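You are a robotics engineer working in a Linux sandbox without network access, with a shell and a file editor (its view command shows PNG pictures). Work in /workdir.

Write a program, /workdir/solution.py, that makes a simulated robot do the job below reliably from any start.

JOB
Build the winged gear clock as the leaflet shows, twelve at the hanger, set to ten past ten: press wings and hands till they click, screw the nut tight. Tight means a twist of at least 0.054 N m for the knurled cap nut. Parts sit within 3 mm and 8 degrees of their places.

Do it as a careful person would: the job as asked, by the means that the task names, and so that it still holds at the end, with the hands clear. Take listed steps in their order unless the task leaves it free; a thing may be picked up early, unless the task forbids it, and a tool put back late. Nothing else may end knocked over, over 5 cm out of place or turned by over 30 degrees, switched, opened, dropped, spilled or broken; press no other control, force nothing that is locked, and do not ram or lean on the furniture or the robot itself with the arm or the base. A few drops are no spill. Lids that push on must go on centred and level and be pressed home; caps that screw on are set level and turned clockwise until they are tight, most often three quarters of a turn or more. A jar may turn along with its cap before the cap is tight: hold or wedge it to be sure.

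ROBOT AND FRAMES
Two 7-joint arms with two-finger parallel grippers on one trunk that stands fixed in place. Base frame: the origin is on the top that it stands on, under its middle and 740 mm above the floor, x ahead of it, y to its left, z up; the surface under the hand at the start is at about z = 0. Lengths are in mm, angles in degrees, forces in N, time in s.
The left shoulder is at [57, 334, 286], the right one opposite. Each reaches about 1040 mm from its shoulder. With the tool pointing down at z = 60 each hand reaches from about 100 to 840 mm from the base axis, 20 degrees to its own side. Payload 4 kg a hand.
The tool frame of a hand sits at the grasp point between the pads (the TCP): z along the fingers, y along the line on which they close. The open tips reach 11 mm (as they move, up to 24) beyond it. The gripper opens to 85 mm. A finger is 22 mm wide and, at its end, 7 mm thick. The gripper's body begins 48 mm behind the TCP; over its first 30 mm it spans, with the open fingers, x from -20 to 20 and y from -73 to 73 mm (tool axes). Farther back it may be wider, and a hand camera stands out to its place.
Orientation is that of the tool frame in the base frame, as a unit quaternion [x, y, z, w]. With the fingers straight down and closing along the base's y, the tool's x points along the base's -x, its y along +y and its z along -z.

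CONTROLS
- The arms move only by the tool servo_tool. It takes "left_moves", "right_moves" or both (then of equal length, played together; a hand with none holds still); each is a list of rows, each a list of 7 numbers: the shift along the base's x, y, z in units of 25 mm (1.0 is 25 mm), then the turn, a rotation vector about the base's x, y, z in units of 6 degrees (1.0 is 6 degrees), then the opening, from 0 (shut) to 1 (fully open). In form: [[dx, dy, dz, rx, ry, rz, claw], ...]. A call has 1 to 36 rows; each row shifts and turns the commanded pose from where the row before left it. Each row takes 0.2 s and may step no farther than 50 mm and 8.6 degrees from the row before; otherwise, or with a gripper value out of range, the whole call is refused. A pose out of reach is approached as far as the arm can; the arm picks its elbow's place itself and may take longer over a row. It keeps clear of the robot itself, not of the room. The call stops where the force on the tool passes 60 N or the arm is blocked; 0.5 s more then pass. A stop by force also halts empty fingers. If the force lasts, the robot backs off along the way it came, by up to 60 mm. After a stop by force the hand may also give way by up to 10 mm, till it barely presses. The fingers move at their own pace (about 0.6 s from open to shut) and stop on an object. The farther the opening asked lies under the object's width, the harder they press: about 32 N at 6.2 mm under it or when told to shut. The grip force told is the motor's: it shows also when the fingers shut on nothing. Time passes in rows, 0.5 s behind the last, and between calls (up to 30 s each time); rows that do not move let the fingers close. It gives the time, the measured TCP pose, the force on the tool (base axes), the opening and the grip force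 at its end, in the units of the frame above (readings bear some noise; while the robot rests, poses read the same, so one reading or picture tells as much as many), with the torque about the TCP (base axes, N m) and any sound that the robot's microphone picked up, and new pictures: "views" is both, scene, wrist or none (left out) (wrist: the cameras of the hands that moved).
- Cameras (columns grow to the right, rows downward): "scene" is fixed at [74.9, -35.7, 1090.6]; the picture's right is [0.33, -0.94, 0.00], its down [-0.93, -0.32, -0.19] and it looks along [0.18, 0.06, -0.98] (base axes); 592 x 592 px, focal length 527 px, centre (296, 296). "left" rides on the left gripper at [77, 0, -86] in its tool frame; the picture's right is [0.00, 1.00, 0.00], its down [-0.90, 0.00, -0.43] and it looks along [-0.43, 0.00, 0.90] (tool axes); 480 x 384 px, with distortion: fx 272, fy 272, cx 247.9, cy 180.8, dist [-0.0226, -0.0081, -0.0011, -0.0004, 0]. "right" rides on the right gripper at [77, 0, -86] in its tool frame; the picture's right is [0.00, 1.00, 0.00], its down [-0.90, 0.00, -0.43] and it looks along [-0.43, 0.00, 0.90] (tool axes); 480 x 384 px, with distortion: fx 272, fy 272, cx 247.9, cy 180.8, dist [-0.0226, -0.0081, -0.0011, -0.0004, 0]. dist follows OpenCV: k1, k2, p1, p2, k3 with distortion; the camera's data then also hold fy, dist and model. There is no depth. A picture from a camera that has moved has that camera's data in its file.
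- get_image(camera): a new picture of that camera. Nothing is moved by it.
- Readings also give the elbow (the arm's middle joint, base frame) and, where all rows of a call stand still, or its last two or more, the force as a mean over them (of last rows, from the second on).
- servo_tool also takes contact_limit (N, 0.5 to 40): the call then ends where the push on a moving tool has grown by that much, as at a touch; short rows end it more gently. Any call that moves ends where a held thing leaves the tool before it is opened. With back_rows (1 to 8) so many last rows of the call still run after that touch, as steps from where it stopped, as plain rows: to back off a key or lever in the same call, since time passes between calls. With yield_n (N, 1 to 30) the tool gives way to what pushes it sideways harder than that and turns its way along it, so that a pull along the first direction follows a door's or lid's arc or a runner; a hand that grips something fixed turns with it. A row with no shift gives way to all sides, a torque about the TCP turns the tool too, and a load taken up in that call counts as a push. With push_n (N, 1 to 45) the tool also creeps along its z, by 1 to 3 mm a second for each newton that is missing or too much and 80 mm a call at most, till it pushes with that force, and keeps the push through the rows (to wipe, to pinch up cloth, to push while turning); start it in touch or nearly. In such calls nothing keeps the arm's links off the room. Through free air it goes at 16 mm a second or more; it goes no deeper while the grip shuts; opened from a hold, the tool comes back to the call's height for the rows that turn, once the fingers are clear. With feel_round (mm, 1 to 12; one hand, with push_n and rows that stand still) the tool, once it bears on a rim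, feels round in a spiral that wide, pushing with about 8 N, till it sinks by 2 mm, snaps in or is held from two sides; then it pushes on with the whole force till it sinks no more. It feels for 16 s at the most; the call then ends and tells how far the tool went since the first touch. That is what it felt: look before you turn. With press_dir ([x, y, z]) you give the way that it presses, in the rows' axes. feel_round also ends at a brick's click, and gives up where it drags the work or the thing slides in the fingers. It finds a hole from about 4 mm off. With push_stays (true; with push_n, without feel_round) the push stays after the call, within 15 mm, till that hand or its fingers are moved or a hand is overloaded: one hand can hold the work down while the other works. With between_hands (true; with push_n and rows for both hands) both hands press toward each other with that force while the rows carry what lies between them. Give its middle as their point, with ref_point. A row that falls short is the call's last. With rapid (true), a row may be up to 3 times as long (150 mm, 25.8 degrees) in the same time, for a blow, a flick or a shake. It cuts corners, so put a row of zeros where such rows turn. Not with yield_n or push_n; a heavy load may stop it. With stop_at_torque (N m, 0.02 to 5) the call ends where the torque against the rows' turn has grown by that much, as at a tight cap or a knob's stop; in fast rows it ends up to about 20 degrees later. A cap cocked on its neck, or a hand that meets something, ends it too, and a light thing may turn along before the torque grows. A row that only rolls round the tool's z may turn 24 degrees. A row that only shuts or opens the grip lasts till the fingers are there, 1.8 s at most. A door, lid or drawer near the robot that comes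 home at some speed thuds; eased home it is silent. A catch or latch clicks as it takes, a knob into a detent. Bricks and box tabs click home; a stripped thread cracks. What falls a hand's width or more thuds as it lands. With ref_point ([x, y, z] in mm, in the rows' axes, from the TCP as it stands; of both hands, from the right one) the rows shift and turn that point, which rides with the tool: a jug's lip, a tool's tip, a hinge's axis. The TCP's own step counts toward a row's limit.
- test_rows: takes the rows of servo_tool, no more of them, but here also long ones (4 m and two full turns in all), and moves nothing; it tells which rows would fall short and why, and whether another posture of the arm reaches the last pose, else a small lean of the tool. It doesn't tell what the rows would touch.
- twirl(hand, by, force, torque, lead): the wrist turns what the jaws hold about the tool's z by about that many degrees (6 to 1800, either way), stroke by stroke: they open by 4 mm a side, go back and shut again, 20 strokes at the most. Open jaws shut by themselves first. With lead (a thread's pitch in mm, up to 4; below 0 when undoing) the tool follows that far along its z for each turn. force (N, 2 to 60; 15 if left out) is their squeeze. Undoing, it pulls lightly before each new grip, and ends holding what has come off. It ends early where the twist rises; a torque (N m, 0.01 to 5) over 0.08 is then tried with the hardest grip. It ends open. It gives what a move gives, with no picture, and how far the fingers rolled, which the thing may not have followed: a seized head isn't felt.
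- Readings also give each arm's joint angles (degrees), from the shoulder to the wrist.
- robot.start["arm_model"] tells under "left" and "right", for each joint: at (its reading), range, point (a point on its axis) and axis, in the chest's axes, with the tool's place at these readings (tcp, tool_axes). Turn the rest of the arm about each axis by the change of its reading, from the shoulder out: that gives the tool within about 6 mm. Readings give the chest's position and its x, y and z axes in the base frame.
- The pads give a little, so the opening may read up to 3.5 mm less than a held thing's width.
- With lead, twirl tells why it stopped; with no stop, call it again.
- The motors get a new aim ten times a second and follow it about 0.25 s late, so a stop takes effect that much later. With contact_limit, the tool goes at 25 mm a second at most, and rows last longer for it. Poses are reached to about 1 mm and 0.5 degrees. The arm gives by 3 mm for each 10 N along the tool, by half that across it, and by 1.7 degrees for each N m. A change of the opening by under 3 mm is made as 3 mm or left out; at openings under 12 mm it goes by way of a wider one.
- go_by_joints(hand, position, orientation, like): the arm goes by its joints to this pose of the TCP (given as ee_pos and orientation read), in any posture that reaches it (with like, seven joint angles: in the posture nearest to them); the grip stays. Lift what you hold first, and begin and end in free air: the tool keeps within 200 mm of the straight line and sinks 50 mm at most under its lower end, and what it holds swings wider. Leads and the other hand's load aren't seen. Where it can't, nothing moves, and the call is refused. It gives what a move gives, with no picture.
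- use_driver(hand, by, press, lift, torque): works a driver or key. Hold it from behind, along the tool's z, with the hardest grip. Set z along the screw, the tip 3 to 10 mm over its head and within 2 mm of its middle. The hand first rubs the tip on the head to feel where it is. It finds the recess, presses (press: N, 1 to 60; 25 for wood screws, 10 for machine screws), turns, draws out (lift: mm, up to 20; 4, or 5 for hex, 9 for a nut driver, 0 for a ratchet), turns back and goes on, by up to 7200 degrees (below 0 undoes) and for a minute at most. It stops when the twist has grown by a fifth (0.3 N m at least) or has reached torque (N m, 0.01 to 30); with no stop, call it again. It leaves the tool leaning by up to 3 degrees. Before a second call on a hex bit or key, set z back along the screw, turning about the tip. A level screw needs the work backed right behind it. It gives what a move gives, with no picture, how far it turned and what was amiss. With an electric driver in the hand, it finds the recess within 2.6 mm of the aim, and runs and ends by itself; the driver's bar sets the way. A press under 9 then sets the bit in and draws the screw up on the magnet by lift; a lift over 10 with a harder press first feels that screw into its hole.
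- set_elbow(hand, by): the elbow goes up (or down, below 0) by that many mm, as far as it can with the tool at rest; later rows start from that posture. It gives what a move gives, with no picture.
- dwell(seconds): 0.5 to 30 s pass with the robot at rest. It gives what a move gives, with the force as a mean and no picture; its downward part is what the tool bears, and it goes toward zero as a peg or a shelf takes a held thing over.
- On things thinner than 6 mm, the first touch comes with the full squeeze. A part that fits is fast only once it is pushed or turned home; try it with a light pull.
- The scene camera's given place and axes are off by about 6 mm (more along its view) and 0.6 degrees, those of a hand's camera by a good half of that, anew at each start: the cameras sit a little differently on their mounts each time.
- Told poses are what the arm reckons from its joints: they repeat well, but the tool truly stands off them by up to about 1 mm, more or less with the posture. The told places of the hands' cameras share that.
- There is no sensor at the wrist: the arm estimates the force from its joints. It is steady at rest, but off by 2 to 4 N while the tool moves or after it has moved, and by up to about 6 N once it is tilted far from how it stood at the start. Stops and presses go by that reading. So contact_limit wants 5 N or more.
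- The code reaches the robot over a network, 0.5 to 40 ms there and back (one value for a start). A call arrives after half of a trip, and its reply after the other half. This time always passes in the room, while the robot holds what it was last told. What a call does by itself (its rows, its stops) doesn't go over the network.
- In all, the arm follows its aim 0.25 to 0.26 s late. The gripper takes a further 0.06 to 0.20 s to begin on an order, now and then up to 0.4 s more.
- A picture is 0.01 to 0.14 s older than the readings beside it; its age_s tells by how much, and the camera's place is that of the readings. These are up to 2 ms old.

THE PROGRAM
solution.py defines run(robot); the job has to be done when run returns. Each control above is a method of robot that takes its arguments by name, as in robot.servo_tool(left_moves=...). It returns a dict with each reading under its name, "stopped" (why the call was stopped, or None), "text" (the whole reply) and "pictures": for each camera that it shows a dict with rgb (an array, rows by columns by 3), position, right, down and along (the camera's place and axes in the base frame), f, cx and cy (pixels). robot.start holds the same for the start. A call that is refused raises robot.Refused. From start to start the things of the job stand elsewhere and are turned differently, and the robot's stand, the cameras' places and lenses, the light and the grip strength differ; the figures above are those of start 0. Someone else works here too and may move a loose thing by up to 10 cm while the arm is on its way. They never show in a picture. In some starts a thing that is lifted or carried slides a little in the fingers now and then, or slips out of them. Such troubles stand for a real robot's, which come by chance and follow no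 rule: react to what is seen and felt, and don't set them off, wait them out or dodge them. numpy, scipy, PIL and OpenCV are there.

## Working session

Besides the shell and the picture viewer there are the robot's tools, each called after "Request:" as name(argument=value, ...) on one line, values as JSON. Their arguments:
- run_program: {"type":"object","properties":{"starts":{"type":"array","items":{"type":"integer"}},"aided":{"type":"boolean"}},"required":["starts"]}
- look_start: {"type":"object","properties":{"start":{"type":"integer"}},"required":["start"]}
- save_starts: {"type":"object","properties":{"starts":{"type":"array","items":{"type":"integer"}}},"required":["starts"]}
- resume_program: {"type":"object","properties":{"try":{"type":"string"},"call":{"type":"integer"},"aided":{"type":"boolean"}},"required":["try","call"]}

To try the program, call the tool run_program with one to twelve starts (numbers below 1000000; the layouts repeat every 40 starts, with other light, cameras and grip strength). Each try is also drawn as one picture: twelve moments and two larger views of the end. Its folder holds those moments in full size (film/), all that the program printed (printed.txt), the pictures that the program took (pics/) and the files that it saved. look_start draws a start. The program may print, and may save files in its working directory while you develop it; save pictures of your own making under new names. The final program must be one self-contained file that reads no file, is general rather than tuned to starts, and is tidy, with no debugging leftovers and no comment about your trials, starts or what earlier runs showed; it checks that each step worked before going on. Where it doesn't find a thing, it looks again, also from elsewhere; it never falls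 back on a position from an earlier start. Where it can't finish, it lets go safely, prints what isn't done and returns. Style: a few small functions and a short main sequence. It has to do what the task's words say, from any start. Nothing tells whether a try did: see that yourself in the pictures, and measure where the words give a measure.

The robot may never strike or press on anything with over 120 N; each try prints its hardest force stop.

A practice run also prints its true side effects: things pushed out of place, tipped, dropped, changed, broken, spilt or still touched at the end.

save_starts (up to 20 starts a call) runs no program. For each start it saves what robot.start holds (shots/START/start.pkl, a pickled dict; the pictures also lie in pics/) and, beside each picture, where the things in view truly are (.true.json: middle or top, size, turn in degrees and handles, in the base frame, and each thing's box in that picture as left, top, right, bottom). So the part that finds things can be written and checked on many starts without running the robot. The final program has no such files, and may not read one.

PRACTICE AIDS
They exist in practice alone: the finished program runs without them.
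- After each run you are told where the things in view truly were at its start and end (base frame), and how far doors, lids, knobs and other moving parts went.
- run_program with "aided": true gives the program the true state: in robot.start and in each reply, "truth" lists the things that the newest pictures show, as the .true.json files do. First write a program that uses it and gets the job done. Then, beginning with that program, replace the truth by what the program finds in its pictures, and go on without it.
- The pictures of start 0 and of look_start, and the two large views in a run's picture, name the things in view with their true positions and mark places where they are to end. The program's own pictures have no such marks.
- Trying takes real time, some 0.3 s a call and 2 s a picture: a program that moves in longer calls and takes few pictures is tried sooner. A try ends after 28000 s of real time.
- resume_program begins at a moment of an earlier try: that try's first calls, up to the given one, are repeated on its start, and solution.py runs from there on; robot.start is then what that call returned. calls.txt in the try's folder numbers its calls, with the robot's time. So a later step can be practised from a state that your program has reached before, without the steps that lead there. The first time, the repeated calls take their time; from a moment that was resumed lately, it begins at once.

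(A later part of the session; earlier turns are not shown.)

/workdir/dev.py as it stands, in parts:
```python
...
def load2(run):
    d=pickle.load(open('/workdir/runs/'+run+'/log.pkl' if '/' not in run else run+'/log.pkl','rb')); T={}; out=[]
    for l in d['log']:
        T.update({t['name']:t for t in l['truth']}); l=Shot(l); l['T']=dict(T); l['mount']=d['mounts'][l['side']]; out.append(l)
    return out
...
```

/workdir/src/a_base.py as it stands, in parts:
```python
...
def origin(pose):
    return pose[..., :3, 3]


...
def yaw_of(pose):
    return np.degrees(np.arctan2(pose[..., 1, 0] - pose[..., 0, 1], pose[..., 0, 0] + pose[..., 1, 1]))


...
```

Request:
run_program(starts=[4,9,25,36], aided=true)

```text
start 4: the program ran to its end; ended at 11355 s after 5531 calls; force stops 0; side effects: none; picture: runs/015_start4/film.png
truly, at the start (base frame, mm): clock plaque middle [323.0, 76.0, 32.0], turned -48.0 degrees; numeral ring middle [289.0, 479.0, 13.0], turned 104.0 degrees; large brass gear middle [276.0, -331.0, 14.0], turned 141.0 degrees; copper gear middle [187.0, -188.0, 14.0], turned -88.0 degrees; steel gear middle [308.0, -234.0, 14.0], turned -88.0 degrees; verdigris gear middle [190.0, -304.0, 14.0], turned -88.0 degrees; small black gear middle [188.0, -246.0, 14.0], turned -88.0 degrees; hour hand middle [245.0, -207.0, 12.0], turned -178.0 degrees; minute hand middle [421.0, -197.0, 12.0], turned -167.0 degrees; left wing middle [472.0, 403.0, 14.0], turned -82.0 degrees; right wing middle [456.0, 319.0, 14.0], turned -6.0 degrees; knurled cap nut middle [366.0, -318.0, 15.0], turned 100.0 degrees; clock leaflet middle [624.0, 102.0, 133.0], turned -92.0 degrees; gear board middle [288.0, -243.0, 4.0], turned -88.0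 degrees; ring board middle [334.0, 383.0, 4.0], turned -96.0 degrees; floral paper pad middle [630.0, -325.0, 6.0], turned -88.0 degrees
truly, at the end (base frame, mm): clock plaque middle [323.0, 76.0, 32.0], turned -48.0 degrees; numeral ring middle [289.0, 479.0, 13.0], turned 104.0 degrees; large brass gear middle [276.0, -331.0, 14.0], turned 141.0 degrees; copper gear middle [187.0, -188.0, 14.0], turned -88.0 degrees; steel gear middle [288.0, -58.0, 6.0], turned -158.0 degrees; verdigris gear middle [190.0, -304.0, 14.0], turned -88.0 degrees; small black gear middle [293.0, -56.0, 21.0], turned -169.0 degrees; hour hand middle [245.0, -207.0, 12.0], turned -178.0 degrees; minute hand middle [421.0, -197.0, 12.0], turned -167.0 degrees; left wing middle [472.0, 403.0, 14.0], turned -82.0 degrees; right wing middle [456.0, 319.0, 14.0], turned -6.0 degrees; knurled cap nut middle [366.0, -318.0, 15.0], turned 100.0 degrees
. -336.   12.] [] missing 2
5029 10368    recognise #1281 [ 424. -144.   12.] ['black 0.15-', 'hour  0.20', 'minut 0.42'] missing 2
5043 10394    recognise #1285 [359.  -4.  12.] [] missing 2
5055 10418    recognise #1287 [ 150. -146.   12.] [] missing 2
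5087 10479    recognise #1297 [455. 268.  12.] ['right 0.31'] missing 2
5101 10503    recognise #1301 [524. 437.  12.] ['right 0.13-', 'hour  0.15', 'minut 0.16'] missing 2
5110 10520    recognise #1303 [281. 152.  12.] [] missing 2
black gear: it is not in sight
5125 10546   hunt black gear near [322.4  76.7  12.7]
5139 10572    recognise #1311 [291. -48.  12.] ['steel 0.17-'] missing 2
5147 10589    recognise #1313 [280. -69.  12.] ['steel 0.17-'] missing 2
5162 10618    recognise #1317 [477. 467.  12.] ['left  0.38', 'minut 0.13'] missing 2
5182 10660    recognise #1321 [ 428. -336.   12.] [] missing 2
5190 10676    recognise #1323 [ 423. -142.   12.] ['black 0.17-', 'hour  0.17-', 'minut 0.24-'] missing 2
5199 10693    recognise #1325 [ 221. -457.   12.] [] missing 2
5221 10730    recognise #1331 [ 111. -425.   12.] [] missing 2
5246 10778    recognise #1337 [ 148. -146.   12.] [] missing 2
5254 10796    recognise #1339 [359.  -7.  12.] [] missing 2
5279 10847    recognise #1345 [189. 295.  12.] [] missing 2
5309 10911    recognise #1353 [281. 152.  12.] [] missing 2
5329 10946    recognise #1359 [275. 498.  12.] ['left  0.12', 'right 0.12-', 'hour  0.15', 'minut 0.15'] missing 2
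5337 10964    recognise #1361 [461. 274.  12.] ['right 0.30', 'hour  0.13-', 'minut 0.12-'] missing 2
black gear: it is not in sight
5339 10970   hunt black gear near [322.4  76.7  12.7]
5352 10990    recognise #1365 [289. -48.  12.] [] missing 2
5360 11005    recognise #1367 [284. -69.  12.] ['black 0.13-'] missing 2
5375 11034    recognise #1371 [520. 439.  12.] ['right 0.15-', 'hour  0.15', 'minut 0.17-'] missing 2
5383 11052    recognise #1373 [478. 466.  12.] ['hour  0.14', 'minut 0.17-'] missing 2
5423 11132    recognise #1383 [ 431. -339.   12.] [] missing 2
5441 11171    recognise #1387 [ 148. -146.   12.] [] missing 2
5449 11188    recognise #1389 [ 417. -137.   12.] ['steel 0.12-', 'black 0.18-', 'hour  0.19', 'minut 0.22-'] missing 2
5457 11205    recognise #1391 [358.  -7.  12.] [] missing 2
5482 11261    recognise #1397 [190. 295.  12.] [] missing 2
5512 11323    recognise #1405 [282. 152.  12.] [] missing 2
black gear: it is not in sight
The clock is built.
5531 11355  drift 15.9 pictures 1410 real 9192 cpu 1873

start 9: the program ran to its end; ended at 1301 s after 563 calls; force stops 0; side effects: none; picture: runs/015_start9/film.png
truly, at the start (base frame, mm): clock plaque middle [270.0, -248.0, 32.0], turned -74.0 degrees; numeral ring middle [216.0, 160.0, 13.0], turned -33.0 degrees; large brass gear middle [324.0, -587.0, 14.0], turned -100.0 degrees; copper gear middle [230.0, -443.0, 14.0], turned -119.0 degrees; steel gear middle [335.0, -525.0, 14.0], turned -100.0 degrees; verdigris gear middle [246.0, -570.0, 14.0], turned -24.0 degrees; small black gear middle [215.0, -513.0, 14.0], turned -100.0 degrees; hour hand middle [278.0, -486.0, 12.0], turned 170.0 degrees; minute hand middle [378.0, -449.0, 12.0], turned 49.0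 degrees; left wing middle [401.0, 140.0, 14.0], turned -92.0 degrees; right wing middle [382.0, 26.0, 14.0], turned -91.0 degrees; knurled cap nut middle [390.0, -626.0, 15.0], turned 19.0 degrees; clock leaflet middle [617.0, -172.0, 133.0], turned -86.0 degrees; gear board middle [314.0, -529.0, 4.0], turned -100.0 degrees; floral paper pad middle [630.0, -625.0, 6.0], turned -88.0 degrees; ring board middle [294.0, 81.0, 4.0], turned -91.0 degrees
truly, at the end (base frame, mm): clock plaque middle [270.0, -248.0, 32.0], turned -74.0 degrees; numeral ring middle [216.0, 160.0, 13.0], turned -33.0 degrees; large brass gear middle [270.0, -219.0, 28.0], turned 46.0 degrees; copper gear middle [287.0, -275.0, 28.0], turned -75.0 degrees; steel gear middle [335.0, -525.0, 14.0], turned -100.0 degrees; verdigris gear middle [246.0, -570.0, 14.0], turned -24.0 degrees; small black gear middle [215.0, -513.0, 14.0], turned -100.0 degrees; hour hand middle [278.0, -486.0, 12.0], turned 170.0 degrees; minute hand middle [378.0, -449.0, 12.0], turned 49.0 degrees; left wing middle [401.0, 140.0, 14.0], turned -92.0 degrees; right wing middle [383.0, 27.0, 14.0], turned -91.0 degrees; knurled cap nut middle [390.0, -626.0, 15.0], turned 19.0 degrees; gear board middle [314.0, -529.0, 4.0], turned -100.0 degrees
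}  off [ 0.7  0.1 -0.3] F [-1.3  0.6  0.8]
 466  1108    move #87 shut 42.0
 467  1109   set_down 
 470  1117    move #87 {'contact_limit': 6} touch off [0.1 0.3 4.3] F [ 2.  -0.3  1. ]
 474  1120   take 
 474  1120    plan #87 left lean -65 hub [11.   0.  23.1] STAGE
 490  1149     recognise #91 [320.  21.  30.] ['brass 0.47', 'cap n 0.18'] missing 0
 490  1149    confirm #91 left 0.47 [307.   33.5  15.1] tilt 180 err [ 1.  -1.5  1.1] t180/180 y0
 490  1149    plan #91 left lean -115 hub [-8.1 -0.  16.9] STAGE
 494  1178    travel #91 left JOINTS [  89.6   69.7   28.6   73.3   13.1   92.7 -141.3] off 0.2 at [302.9  22.2  79.6] elbow [68.9, -66.1, 429.1]
 497  1181    move #92 {'contact_limit': 8}  off [-0.5 -0.4 -0.6] F [ 5.4 -0.1  0.9]
 498  1182    move #92 shut 42.0
 499  1183   set_down 
 502  1191    move #92 {'contact_limit': 6} touch off [-0.1  0.6  4.5] F [ 3.2 -0.4  0.1]
 506  1196   take 
 506  1196    plan #92 right lean -24 hub [ 8.  -0.  25.1] seat
 526  1238     recognise #96 [260. -49.  23.] ['brass 0.49', 'cap n 0.14'] missing 0
 526  1238    confirm #96 right 0.49 [276.7 -63.4   6.8] tilt 0 err [1.7 0.6 0.8] t0/0 y0
 526  1238    plan #96 left lean -0 hub [ 4.   0.  23.1] seat
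 536  1263    move #97 {'contact_limit': 8}  off [ 0.2  0.3 -0.4] F [-0.7 -0.1  1.3]
 537  1264    move #97 shut 13.9
 538  1265   put_on 
 541  1269     fit_held #98 0.29 hub [ 2.8 -0.8 22.4] turned [0.  0.6 0.4] w 13.9 | on seat [-1.   2.  58.3] -0.4 err [ 0.9 -1.1  1.5] t1/0 y-0
 541  1269     see_plaque #98 0.51 [ 262.6 -252.     0.1] -73.9  err [ 1.3 -0.5] 0
 542  1270     move #98 {'contact_limit': 8}  off [ 0.5  0.  -0.7] F [ 0.8 -0.2 -0.4]
 543  1272     move #98 {'contact_limit': 8}  off [ 0.1  0.4 -0.2] F [ 0.3  1.5 -0.8]
 544  1272     fit_held #99 0.30 hub [ 2.8 -1.  22.3] turned [-0.1 -0.1  0.3] w 13.9 | on seat [-0.5  0.5 16.9] 0.1 err [ 0.6 -1.4  2.1] t1/1 y0
 544  1272     see_plaque #99 0.52 [ 262.3 -251.4    0.5] -73.9  err [0.9 0.1] 0
 545  1274     move #99 {'contact_limit': 8}  off [ 0.5  0.4 -0.4] F [ 0.8 -1.2 -0.2]
 546  1275     move #99 {'contact_limit': 8}  off [ 0.4  0.4 -0.3] F [ 0.8 -1.2 -0.2]
 547  1276    move #99 {'contact_limit': 6} touch off [0.6 0.1 4.2] F [-0.4 -0.5  2.5]
 557  1291    see_plaque #101 0.53 [ 262.3 -251.8    0.5] -74.0  err [ 1.  -1.3] -0
 557  1291    misfit #101 brass gear 0.41 [-0.1  0.2  0.8] tilt 0.8 yaw 0.6 err [ 0.3 -1.6  1.3] t1/0 y1
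The clock is built.
 563  1301  drift 38.3 pictures 102 real 1233 cpu 285

start 25: the program ran to its end; ended at 3330 s after 1540 calls; force stops 8, the hardest at 82 N; side effects: none; picture: runs/015_start25/film.png
truly, at the start (base frame, mm): clock plaque middle [360.0, -248.0, 32.0], turned 22.0 degrees; numeral ring middle [233.0, 61.0, 13.0], turned 69.0 degrees; large brass gear middle [331.0, -638.0, 14.0], turned -58.0 degrees; copper gear middle [276.0, -497.0, 14.0], turned -5.0 degrees; steel gear middle [350.0, -541.0, 14.0], turned -93.0 degrees; verdigris gear middle [227.0, -601.0, 14.0], turned -93.0 degrees; small black gear middle [205.0, -553.0, 14.0], turned -172.0 degrees; hour hand middle [304.0, -437.0, 12.0], turned 30.0 degrees; minute hand middle [437.0, -456.0, 12.0], turned -97.0 degrees; left wing middle [362.0, 179.0, 14.0], turned -66.0 degrees; right wing middle [414.0, 26.0, 14.0], turned -157.0 degrees; knurled cap nut middle [435.0, -631.0, 15.0], turned 58.0 degrees; gear board middle [330.0, -548.0, 4.0], turned -93.0 degrees; floral paper pad middle [630.0, -625.0, 6.0], turned -88.0 degrees; clock leaflet middle [621.0, -238.0, 133.0], turned -89.0 degrees; ring board middle [316.0, 59.0, 4.0], turned -68.0 degrees
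truly, at the end (base frame, mm): clock plaque middle [360.0, -248.0, 32.0], turned 22.0 degrees; numeral ring middle [234.0, 85.0, 13.0], turned 64.0 degrees; large brass gear middle [331.0, -638.0, 14.0], turned -58.0 degrees; copper gear middle [276.0, -497.0, 14.0], turned -5.0 degrees; steel gear middle [350.0, -541.0, 14.0], turned -93.0 degrees; verdigris gear middle [227.0, -601.0, 14.0], turned -93.0 degrees; small black gear middle [205.0, -553.0, 14.0], turned -172.0 degrees; hour hand middle [304.0, -437.0, 12.0], turned 30.0 degrees; minute hand middle [437.0, -456.0, 12.0], turned -97.0 degrees; left wing middle [330.0, -75.0, 3.0], turned -73.0 degrees; right wing middle [412.0, 71.0, 11.0], turned 178.0 degrees; knurled cap nut middle [435.0, -631.0, 15.0], turned 58.0 degrees; gear board middle [330.0, -548.0, 4.0], turned -93.0 degrees
ognise #316 [395.  48.  13.] ['left  0.14', 'right 0.18', 'black 0.15-', 'hour  0.13-', 'minut 0.14-'] missing 0
1441  3111    confirm #316 right 0.18 [396.3  49.4  16. ] tilt 179 err [0.8 0.7 4.6] t179/164 y0
1441  3111    plan #316 right lean -115 hub [-21.8   2.3  -4.3] STAGE
1445  3136    move #316 LAG [2.3 0.6 1.7] ["right joints allow a turn about the tool's z of: [330.0, -90.0]", 'the right forearm leant on something, up to 19 N', 'stops so far: 8, the hardest at 82 N']
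1446  3136    travel #316 right JOINTS [  8.   71.8 -27.3  65.4 -25.5  84.5 132.1] off 1.6 at [405.7  36.2  84.8] elbow [455.8, -280.1, 419.9]
1448  3138    STOPPED servo_tool stopped in row 2 (right hand): the arm was blocked; the commanded pose is now the measured one
right wing: the arm stopped on its way
1450  3139   take 
1450  3139    plan #317 left lean 140 hub [25.  -2.3  3.4] STAGE
1470  3172     recognise #321 [396.  49.  16.] ['left  0.14', 'right 0.24'] missing 0
1470  3172    confirm #321 left 0.24 [395.6  49.9  13.2] tilt 167 err [0.2 1.2 1.7] t167/164 y-0
1470  3172    plan #321 left lean 170 hub [24.4 -2.3 20.6] STAGE
1476  3194    move #322 {'contact_limit': 8}  off [-0.5  0.7 -0.3] F [ 2.2  1.6 -0.4]
1477  3196    move #322 shut 0.0
right wing: it is not in the fingers
1479  3198   take 
1479  3198    plan #322 left lean 170 hub [24.4 -2.3 20.6] STAGE
1494  3228     recognise #326 [396.  50.  13.] ['left  0.12'] missing 1
1494  3228     hunt right wing near [395.8  49.8  13.4]
1508  3262      recognise #330 [235.  24.  12.] ['black 0.13-', 'hour  0.13-', 'minut 0.14-', 'cap n 0.15'] missing 1
1516  3280      recognise #332 [524. 140.  12.] [] missing 1
1519  3292      move #332 LAG [-1.  -1.3  2.6] ["left joints allow a turn about the tool's z of: [240.0, -160.0]", 'hardest press of base, trunk or arm so far: 31 N', 'stops so far: 9, the hardest at 82 N']
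1524  3301      move #333 LAG [-2.5 -7.5 24.9] ["left joints allow a turn about the tool's z of: [130.0, -270.0]", 'hardest press of base, trunk or arm so far: 31 N', 'stops so far: 9, the hardest at 82 N']
1525  3302      STOPPED servo_tool stopped in row 2 (left hand): the force on the tool passed its limit at 79 N (the readings are from after the stop); the commanded pose is now the measured one
1533  3314      recognise #335 [436.  62.  12.] ['left  0.14', 'right 0.27', 'black 0.14-', 'minut 0.13-'] missing 0
right wing: it lay elsewhere
The clock is built.
1540  3330  drift 27.3 pictures 336 real 3054 cpu 786

start 36: the program ran to its end; ended at 2115 s after 1087 calls; force stops 0; side effects: none; picture: runs/015_start36/film.png
truly, at the start (base frame, mm): clock plaque middle [279.0, 87.0, 32.0], turned -77.0 degrees; numeral ring middle [211.0, 373.0, 13.0], turned -180.0 degrees; large brass gear middle [304.0, -340.0, 14.0], turned -87.0 degrees; copper gear middle [188.0, -211.0, 14.0], turned -77.0 degrees; steel gear middle [331.0, -270.0, 14.0], turned 147.0 degrees; verdigris gear middle [228.0, -339.0, 14.0], turned -156.0 degrees; small black gear middle [201.0, -267.0, 14.0], turned -77.0 degrees; hour hand middle [249.0, -219.0, 12.0], turned -167.0 degrees; minute hand middle [347.0, -159.0, 12.0], turned 28.0 degrees; left wing middle [372.0, 458.0, 14.0], turned 100.0 degrees; right wing middle [421.0, 343.0, 14.0], turned -152.0 degrees; knurled cap nut middle [491.0, -228.0, 7.0], turned 149.0 degrees; gear board middle [299.0, -244.0, 4.0], turned -77.0 degrees; clock leaflet middle [611.0, 52.0, 133.0], turned -91.0 degrees; ring board middle [288.0, 391.0, 4.0], turned -89.0 degrees; floral paper pad middle [630.0,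 -325.0, 6.0], turned -88.0 degrees
truly, at the end (base frame, mm): clock plaque middle [275.0, 89.0, 32.0], turned -97.0 degrees; numeral ring middle [211.0, 373.0, 13.0], turned -180.0 degrees; large brass gear middle [304.0, -340.0, 14.0], turned -87.0 degrees; copper gear middle [188.0, -211.0, 14.0], turned -77.0 degrees; steel gear middle [331.0, -270.0, 14.0], turned 147.0 degrees; verdigris gear middle [228.0, -339.0, 14.0], turned -156.0 degrees; small black gear middle [201.0, -267.0, 14.0], turned -77.0 degrees; hour hand middle [279.0, 104.0, 43.0], turned -41.0 degrees; minute hand middle [274.0, 62.0, 51.0], turned 15.0 degrees; left wing middle [330.0, 382.0, 14.0], turned 96.0 degrees; right wing middle [421.0, 343.0, 14.0], turned -152.0 degrees; knurled cap nut middle [267.0, 90.0, 61.0], turned 0.0 degrees
 [340. -79.  12.] ['cap n 0.51'] missing 0
1025  1816    confirm #173 left 0.51 [342.6 -77.4   7.7] tilt 0 err [-0.4 -0.4  0.7] t0/0 y0
1025  1816    plan #173 left lean -0 hub [ 0.  0. 19.] seat
1031  1832    move #174 {'contact_limit': 8}  off [-0.1  0.5 -0.2] F [1.  0.5 0.1]
1032  1833    move #174 shut 17.6
1033  1834   put_on 
1036  1838     fit_held #175 0.25 hub [-0.3 -0.2 19.4] turned [-0.2  1.4  3.7] w 17.6 | on seat [ 0.1  0.6 19.5] -3.6 err [0.6 0.2 0.4] t1/0 y0
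1036  1838     see_plaque #175 0.43 [263.8  86.3  -0.1] -76.6  err [0.5 0.4] 0
1037  1839     move #175 {'contact_limit': 8}  off [-0.3 -1.2 -0. ] F [ 1.7  1.5 -1.8]
1038  1840     move #175 {'contact_limit': 8}  off [ 0.1 -0.2 -0.3] F [ 1.5  3.  -0.8]
1039  1840     fit_held #176 0.27 hub [-0.1 -0.3 19.1] turned [-0.   1.5 -3.6] w 17.6 | on seat [0.5 0.4 9.4] 7.3 err [ 0.2 -0.1  1.4] t1/1 y0
1039  1840     see_plaque #176 0.44 [264.1  86.2   0.1] -76.6  err [0.8 0.3] 0
1040  1841     move #176 {'contact_limit': 8}  off [ 0.6 -0.1  0.1] F [0.7 1.9 0.7]
1041  1842     move #176 {'contact_limit': 8}  off [ 0.5 -0.   0.1] F [0.6 2.1 0.5]
1042  1843    move #176 {'contact_limit': 6} touch off [-0.1 -0.6  3.9] F [0.5 0.3 0.5]
1051  1854    see_plaque #178 0.48 [263.7  85.5  -0.1] -76.4  err [ 0.5 -0.4] -0
1051  1854    misfit #178 cap nut 0.47 [-0.5  0.   0.9] tilt 1.4 yaw 3.6 err [-0.3 -0.2  0.9] t1/0 y-0
1051  1854    screw 
1054  1862     see_plaque #179 0.42 [263.5  85.8   0. ] -76.5  err [ 0.3 -0.1] -0
1056  1865     move #179 {'contact_limit': 8}  off [-0.1  0.2 -0.6] F [ 1.   2.3 -0.4]
1057  1866     move #179 shut 17.6
1058  1868     move #179 {'push_n': 8, 'press_dir': [0, 0, -1]}  off [-0.   0.5  0.4] F [1.1 3.6 8. ]
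1059  1930     twirl None ['fingers rolled: 940.0', 'strokes: 6'] [263.3, 87.6, 87.3]
1060  1999     twirl None ['fingers rolled: 900.0', 'strokes: 6'] [263.9, 88.6, 85.4]
1061  2062     twirl the twist at the wrist rose to the torque asked for ['fingers rolled: 631.0', 'strokes: 6'] [265.4, 88.8, 82.8]
1062  2073     twirl the twist at the wrist rose to the torque asked for ['fingers rolled: 2.0', 'strokes: 2'] [265.4, 88.8, 82.7]
1076  2093    see_plaque #183 0.45 [266.7  89.4   0. ] -97.4 MOVED err [ 0.6 -0.7] -0
1082  2106    see_plaque #185 0.46 [266.8  89.4  -0.2] -97.3  err [ 0.7 -0.8] -0
1082  2106    misfit #185 cap nut 0.43 [ 0.   0.  -4.9] tilt 1.8 yaw 10.9 err [-0.3 -0.5  1. ] t2/0 y0
The clock is built.
1087  2115  drift 24.6 pictures 186 real 2087 cpu 265
```

```bash
cd /workdir; grep -v "recognise\|fit_held\|see_plaque\|contact_limit.: 8}  off\|take $" runs/015_start4/printed.txt | head -60 | cut -c1-190
```

```text
  48   104  adjust #11 right [-2.2 -1.6  8.7] [0.4 0.1 0. ] [0.51, 0.48, 0.5, 0.49]
  70   154  adjust #15 left [-5.1 -0.  -4.6] [-0.  -0.2 -0.1] [0.51, 0.47, 0.51, 0.48]
  70   154  see_ring #15 0.35 err [-2.2  0.7 -1.3] t1/0 y0
 170   399  SABOTAGE steel gear
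 182   428   confirm #39 right 0.34 [ 307.2 -234.    15. ] tilt 0 err [-0.8 -0.   1. ] t0/0 y-0
 193   457   move #40 shut 12.9
 198   467  move #40 {'contact_limit': 6}  off [0.  0.3 1.4] F [-1.8  0.8  1.6]
 218   505   hunt steel gear near [280.  -52.   18.1]
 411   907  sabotage it is not in sight
 413   916  SABOTAGED steel gear 135
 413   916  SABOTAGE black gear
 421   940   confirm #98 left 0.42 [ 187.8 -245.1   15.1] tilt 0 err [-0.2  0.9  1.1] t0/0 y-0
 428   961   move #99 shut 12.9
 433   971  move #99 {'contact_limit': 6} touch off [ 0.7 -1.  16. ] F [-0.1  2.4  2.6]
 453  1004   hunt black gear near [280.  -52.   18.1]
 630  1362  sabotage it is not in sight
 632  1370  SABOTAGED black gear 124
 632  1370  install =========== steel gear
 632  1370   hunt steel gear near [322.4  76.7  12.7]
steel gear: it is not in sight
 835  1782   hunt steel gear near [322.4  76.7  12.7]
steel gear: it is not in sight
1021  2172   hunt steel gear near [322.4  76.7  12.7]
steel gear: it is not in sight
1224  2595   hunt steel gear near [322.4  76.7  12.7]
steel gear: it is not in sight
1434  3038   hunt steel gear near [322.4  76.7  12.7]
steel gear: it is not in sight
1621  3430   hunt steel gear near [322.4  76.7  12.7]
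steel gear: it is not in sight
1832  3867   hunt steel gear near [322.4  76.7  12.7]
steel gear: it is not in sight
2010  4234   hunt steel gear near [322.4  76.7  12.7]
steel gear: it is not in sight
2203  4651   hunt steel gear near [322.4  76.7  12.7]
steel gear: it is not in sight
2406  5068   hunt steel gear near [322.4  76.7  12.7]
steel gear: it is not in sight
2624  5502   hunt steel gear near [322.4  76.7  12.7]
steel gear: it is not in sight
2819  5881   hunt steel gear near [322.4  76.7  12.7]
steel gear: it is not in sight
3023  6324  install =========== black gear
3023  6324   hunt black gear near [322.4  76.7  12.7]
black gear: it is not in sight
3226  6756   hunt black gear near [322.4  76.7  12.7]
black gear: it is not in sight
3423  7148   hunt black gear near [322.4  76.7  12.7]
black gear: it is not in sight
3644  7590   hunt black gear near [322.4  76.7  12.7]
black gear: it is not in sight
3856  8014   hunt black gear near [322.4  76.7  12.7]
black gear: it is not in sight
4071  8450   hunt black gear near [322.4  76.7  12.7]
black gear: it is not in sight
4276  8862   hunt black gear near [322.4  76.7  12.7]
black gear: it is not in sight
4496  9310   hunt black gear near [322.4  76.7  12.7]
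black gear: it is not in sight
4709  9728   hunt black gear near [322.4  76.7  12.7]
```

```bash
cd /workdir; grep -v "recognise\|fit_held\|see_plaque\|contact_limit.: 8}  off\|take $\|JOINTS" runs/015_start25/printed.txt | cut -c1-210 | awk 'NR>2' | head -75
```

```text
  67   148  see_ring #15 0.38 err [ 0.4 -0.6  0.3] t1/0 y1
 167   411  SABOTAGE left wing
 176   431   confirm #39 right 0.34 [363.2 177.4  13.8] tilt 0 err [ 1.2 -1.1  0.2] t0/0 y1
 183   453   move #40 shut 16.1
 187   461  move #40 {'contact_limit': 6} touch off [0.7 0.  5.5] F [ 1.3  0.9 -0.7]
 207   493   hunt left wing near [ 260.  -138.1   36.8]
 221   525  sabotage it lay elsewhere
 223   535  SABOTAGED left wing 164
 223   535  SABOTAGE right wing
 234   556   confirm #50 left 0.28 [415.4  25.6  14.2] tilt 0 err [ 1.1 -0.8  0.6] t0/0 y-1
 241   574   move #51 shut 16.1
 245   582  move #51 {'contact_limit': 6} touch off [ 0.4 -0.8  5.3] F [ 1.  -0.6  2.3]
 265   615   hunt right wing near [360.   41.9  44.7]
 416   944    STOPPED servo_tool stopped in row 3 (right hand): the force on the tool passed its limit at 71 N (the readings are from after the stop); the commanded pose is now the measured one
 419   948    STOPPED servo_tool stopped in row 3 (right hand): the force on the tool passed its limit at 77 N (the readings are from after the stop); the commanded pose is now the measured one
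 422   952    move #93 LAG [-0.8  2.1  9.2] ["right joints allow a turn about the tool's z of: [310.0, -130.0]", 'stops so far: 2, the hardest at 77 N']
 423   953    move #93 LAG [-1.2  1.8  8.7] ["right joints allow a turn about the tool's z of: [310.0, -130.0]", 'stops so far: 2, the hardest at 77 N']
 424   954    move #93 LAG [-1.3  1.7  8.9] ["right joints allow a turn about the tool's z of: [310.0, -130.0]", 'stops so far: 2, the hardest at 77 N']
 445   988  sabotage it lay elsewhere
 447   997  SABOTAGED right wing 164
 447   997  install =========== left wing
 447   997    plan #99 NONE
 462  1022    confirm #103 right 0.23 [268.5 -93.1   5. ] tilt 172 err [1.  1.  1.6] t172/164 y-0
 462  1022    plan #103 left lean 170 hub [32.4  2.3 20.6] STAGE
 473  1052    move #104 shut 0.0
left wing: it is not in the fingers
 475  1054    plan #104 left lean 170 hub [20.4  2.3 20.6] STAGE
 490  1086     hunt left wing near [268.3 -93.    5.4]
left wing: it lay elsewhere
 506  1126    plan #112 left lean 140 hub [29.   2.3  8.4] STAGE
 521  1153    confirm #116 left 0.27 [268.6 -68.7   5. ] tilt 170 err [0.1 0.4 1.5] t170/172 y-0
 521  1153    plan #116 left lean 170 hub [20.4  2.3 20.6] STAGE
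 528  1174    move #117 shut 12.5
left wing: it is not in the fingers
 530  1178    plan #117 left lean 170 hub [24.4  2.3 20.6] STAGE
 545  1204    confirm #121 left 0.22 [269.3 -71.2   5.8] tilt 172 err [-0.2  0.9  2.3] t172/164 y-0
 545  1204    plan #121 NONE
 545  1204    drag 
 548  1224     move #121 shut 0.0
 549  1226     move #121 {'contact_limit': 6}  off [-0.  -0.3  0.9] F [2.3 1.  2.8]
 550  1227     move #121 {'contact_limit': 15}  off [0.2 0.6 0.8] F [0.1 2.1 2.8]
left wing: there was no way to take it
 553  1230    plan #121 NONE
 568  1251    confirm #125 left 0.28 [301.2 -82.1   4.5] tilt 166 err [-0.2 -0.1  1. ] t166/164 y0
 568  1251    plan #125 NONE
 568  1251    drag 
 571  1268     move #125 shut 0.0
 572  1269     move #125 {'contact_limit': 6}  off [ 0.4 -0.3  0. ] F [1.5 0.9 1.1]
 573  1271     move #125 {'contact_limit': 15}  off [-0.1 -0.4  0.1] F [ 3.   1.8 -0.4]
left wing: there was no way to take it
 576  1274    plan #125 left lean 170 hub [24.4  2.3 20.6] STAGE
 591  1299     hunt left wing near [319.5 -90.2   4.5]
left wing: it lay elsewhere
 607  1340    plan #133 NONE
 622  1368    confirm #137 left 0.27 [300.6 -81.2   5.1] tilt 167 err [ 0.2 -0.2  1.6] t167/164 y0
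 622  1368    plan #137 NONE
 622  1368    drag 
 625  1384     move #137 shut 0.0
 626  1386     move #137 {'contact_limit': 6}  off [0.3 1.  0.2] F [0.2 2.1 2.5]
 627  1388     move #137 {'contact_limit': 15}  off [-0.5  0.3  0. ] F [ 1.3  1.9 -1.6]
left wing: there was no way to take it
 630  1390    plan #137 NONE
 645  1414    confirm #141 left 0.27 [299.4 -80.    5.1] tilt 167 err [-0.  -0.   1.6] t167/164 y0
 645  1414    plan #141 NONE
 645  1414    drag 
 648  1429     move #141 shut 0.0
 649  1430     move #141 {'contact_limit': 6}  off [ 0.  -0.   0.7] F [0.3 1.6 2. ]
 650  1432     move #141 {'contact_limit': 15}  off [-0.1 -0.3  0.3] F [ 0.   2.8 -1.3]
left wing: there was no way to take it
 653  1435    plan #141 left lean 170 hub [20.4  2.3 20.6] STAGE
 668  1456    confirm #145 left 0.26 [306.1 -81.8   4.6] tilt 169 err [-0.3  0.2  1.1] t169/167 y-0
 668  1456    plan #145 NONE
 668  1456    drag 
 671  1475     move #145 shut 0.0
 672  1476     move #145 {'contact_limit': 6}  off [0.2 0.4 0. ] F [0.9 2.5 3.5]
```

```bash
cd /workdir; f=runs/015_start25/printed.txt; grep -n "STOPPED\|LAG" $f | cut -c1-150 | head -30; awk '$1>=395 && $1<=445' $f | grep recog | cut -c1-120; python - <<'E'
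from dev import *
L=load2('015_start25')
for i in (91,92,93,94,95,331,332,333,334):
    l=L[i]; P=l['pose']; print(i,l['call'],l['side'],origin(P),'z',P[:3,2],'x',P[:3,0])
l=L[333]; print(l['poses']['leaflet'][:3,3],yaw_of(l['poses']['leaflet']),l['T']['clock leaflet'])
print([(t['name'],t['centre'],t['size']) for t in l['T'].values() if t['centre'][2]>0 and t['name'].split()[-1] not in('gear','hand','wing','nut','ring','plaque')])
E
```

```text
46: 416   944    STOPPED servo_tool stopped in row 3 (right hand): the force on the tool passed its limit at 71 N (the readings are from after the sto
47: 419   948    STOPPED servo_tool stopped in row 3 (right hand): the force on the tool passed its limit at 77 N (the readings are from after the sto
48: 422   952    move #93 LAG [-0.8  2.1  9.2] ["right joints allow a turn about the tool's z of: [310.0, -130.0]", 'stops so far: 2, the hardest at 7
49: 423   953    move #93 LAG [-1.2  1.8  8.7] ["right joints allow a turn about the tool's z of: [310.0, -130.0]", 'stops so far: 2, the hardest at 7
50: 424   954    move #93 LAG [-1.3  1.7  8.9] ["right joints allow a turn about the tool's z of: [310.0, -130.0]", 'stops so far: 2, the hardest at 7
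174: 819  1786      move #174 LAG [-1.7 -1.5  4.1] ["left joints allow a turn about the tool's z of: [190.0, -200.0]", 'stops so far: 2, the hardest a
175: 820  1787      move #174 LAG [-1.  -0.2  3.9] ["left joints allow a turn about the tool's z of: [190.0, -210.0]", 'stops so far: 2, the hardest a
176: 821  1788      move #174 LAG [0.3 1.4 2.8] ["left joints allow a turn about the tool's z of: [190.0, -210.0]", 'stops so far: 2, the hardest at 7
189: 992  2145      move #216 LAG [-1.1  2.3 16.7] ["right joints allow a turn about the tool's z of: [300.0, -130.0]", 'stops so far: 2, the hardest 
190: 993  2146      STOPPED servo_tool stopped in row 2 (right hand): the force on the tool passed its limit at 70 N (the readings are from after the 
194:1033  2234      STOPPED servo_tool stopped in row 3 (right hand): the force on the tool passed its limit at 66 N (the readings are from after the 
196:1044  2254      move #228 LAG [-0.6 10.4 24.7] ["right joints allow a turn about the tool's z of: [160.0, -260.0]", 'stops so far: 4, the hardest 
197:1045  2255      STOPPED servo_tool stopped in row 2 (right hand): the force on the tool passed its limit at 82 N (the readings are from after the 
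198:1048  2263      STOPPED servo_tool stopped in row 3 (right hand): the force on the tool passed its limit at 73 N (the readings are from after the 
199:1050  2266      STOPPED servo_tool stopped in row 3 (right hand): the force on the tool passed its limit at 73 N (the readings are from after the 
201:1074  2313      move #234 LAG [-1.4  2.6  4.4] ["right joints allow a turn about the tool's z of: [230.0, -180.0]", 'stops so far: 7, the hardest 
202:1075  2314      move #234 LAG [-1.7  2.4  4.4] ["right joints allow a turn about the tool's z of: [230.0, -180.0]", 'stops so far: 7, the hardest 
203:1076  2315      move #234 LAG [-1.9  2.5  4.7] ["right joints allow a turn about the tool's z of: [230.0, -170.0]", 'stops so far: 7, the hardest 
227:1233  2645      move #269 LAG [-1.8 -1.6  3.4] ["left joints allow a turn about the tool's z of: [190.0, -210.0]", 'stops so far: 7, the hardest a
228:1234  2646      move #269 LAG [-0.7 -0.6  2.9] ["left joints allow a turn about the tool's z of: [190.0, -210.0]", 'stops so far: 7, the hardest a
229:1239  2653      move #270 LAG [-1.3 -2.9  1.8] ["left joints allow a turn about the tool's z of: [270.0, -130.0]", 'stops so far: 7, the hardest a
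273:1424  3078    STOPPED servo_tool stopped in row 3 (right hand): the arm was blocked; the commanded pose is now the measured one
280:1445  3136    move #316 LAG [2.3 0.6 1.7] ["right joints allow a turn about the tool's z of: [330.0, -90.0]", 'the right forearm leant on somethin
282:1448  3138    STOPPED servo_tool stopped in row 2 (right hand): the arm was blocked; the commanded pose is now the measured one
298:1519  3292      move #332 LAG [-1.  -1.3  2.6] ["left joints allow a turn about the tool's z of: [240.0, -160.0]", 'hardest press of base, trunk o
299:1524  3301      move #333 LAG [-2.5 -7.5 24.9] ["left joints allow a turn about the tool's z of: [130.0, -270.0]", 'hardest press of base, trunk o
300:1525  3302      STOPPED servo_tool stopped in row 2 (left hand): the force on the tool passed its limit at 79 N (the readings are from after the s
 407   921    recognise #91 [ 202. -442.   12.] [] missing 1
 445   988    recognise #99 [395. -12.  12.] ['steel 0.13-', 'left  0.16', 'right 0.25', 'black 0.17-', 'hour  0.14-', '
91 407 right [ 213.8 -455.6   81.5] z [-0.18  0.18 -0.97] x [ 0.71  0.7  -0.  ]
92 411 right [ 457.8 -215.8  157.5] z [ 0.01  0.   -1.  ] x [0.71 0.71 0.01]
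93 414 right [ 457.8 -271.2  157.7] z [ 0. -0. -1.] x [ 0.71 -0.71  0.  ]
94 429 right [220.2 -12.7 157.7] z [ 0.  0. -1.] x [-0.26  0.96 -0.  ]
95 432 right [264.3 -31.  158.2] z [ 0. -0. -1.] x [0.86 0.5  0.  ]
331 1512 left [522.9 139.3  84.3] z [ 0.01 -0.   -1.  ] x [ 1.   -0.01  0.01]
332 1516 left [523.7 140.9  83.2] z [-0. -0. -1.] x [ 0.26 -0.97  0.  ]
333 1521 left [569.1 -41.8  86.2] z [ 0.02  0.   -1.  ] x [1.   0.   0.02]
334 1529 left [435.5  62.4  83.8] z [-0.01 -0.   -1.  ] x [ 0.71 -0.71 -0.  ]
[ 622.39 -453.13   -0.  ] -89.80490324634671 {'name': 'clock leaflet', 'centre': [654.0, -212.0, 133.0], 'size': [420.0, 193.0, 265.0], 'yaw': -90.0, 'tilt': 0, 'foot_top_z': [0.0, 265.0]}
[('ring board', [317.0, 78.0, 4.0], [200.0, 280.0, 8.0]), ('ledger paper pad', [630.0, 260.0, 6.0], [254.0, 203.0, 11.0]), ('gear board', [330.0, -548.0, 4.0], [200.0, 280.0, 8.0]), ('clock leaflet', [654.0, -212.0, 133.0], [420.0, 193.0, 265.0]), ('floral paper pad', [630.0, -625.0, 6.0], [254.0, 203.0, 11.0])]
```

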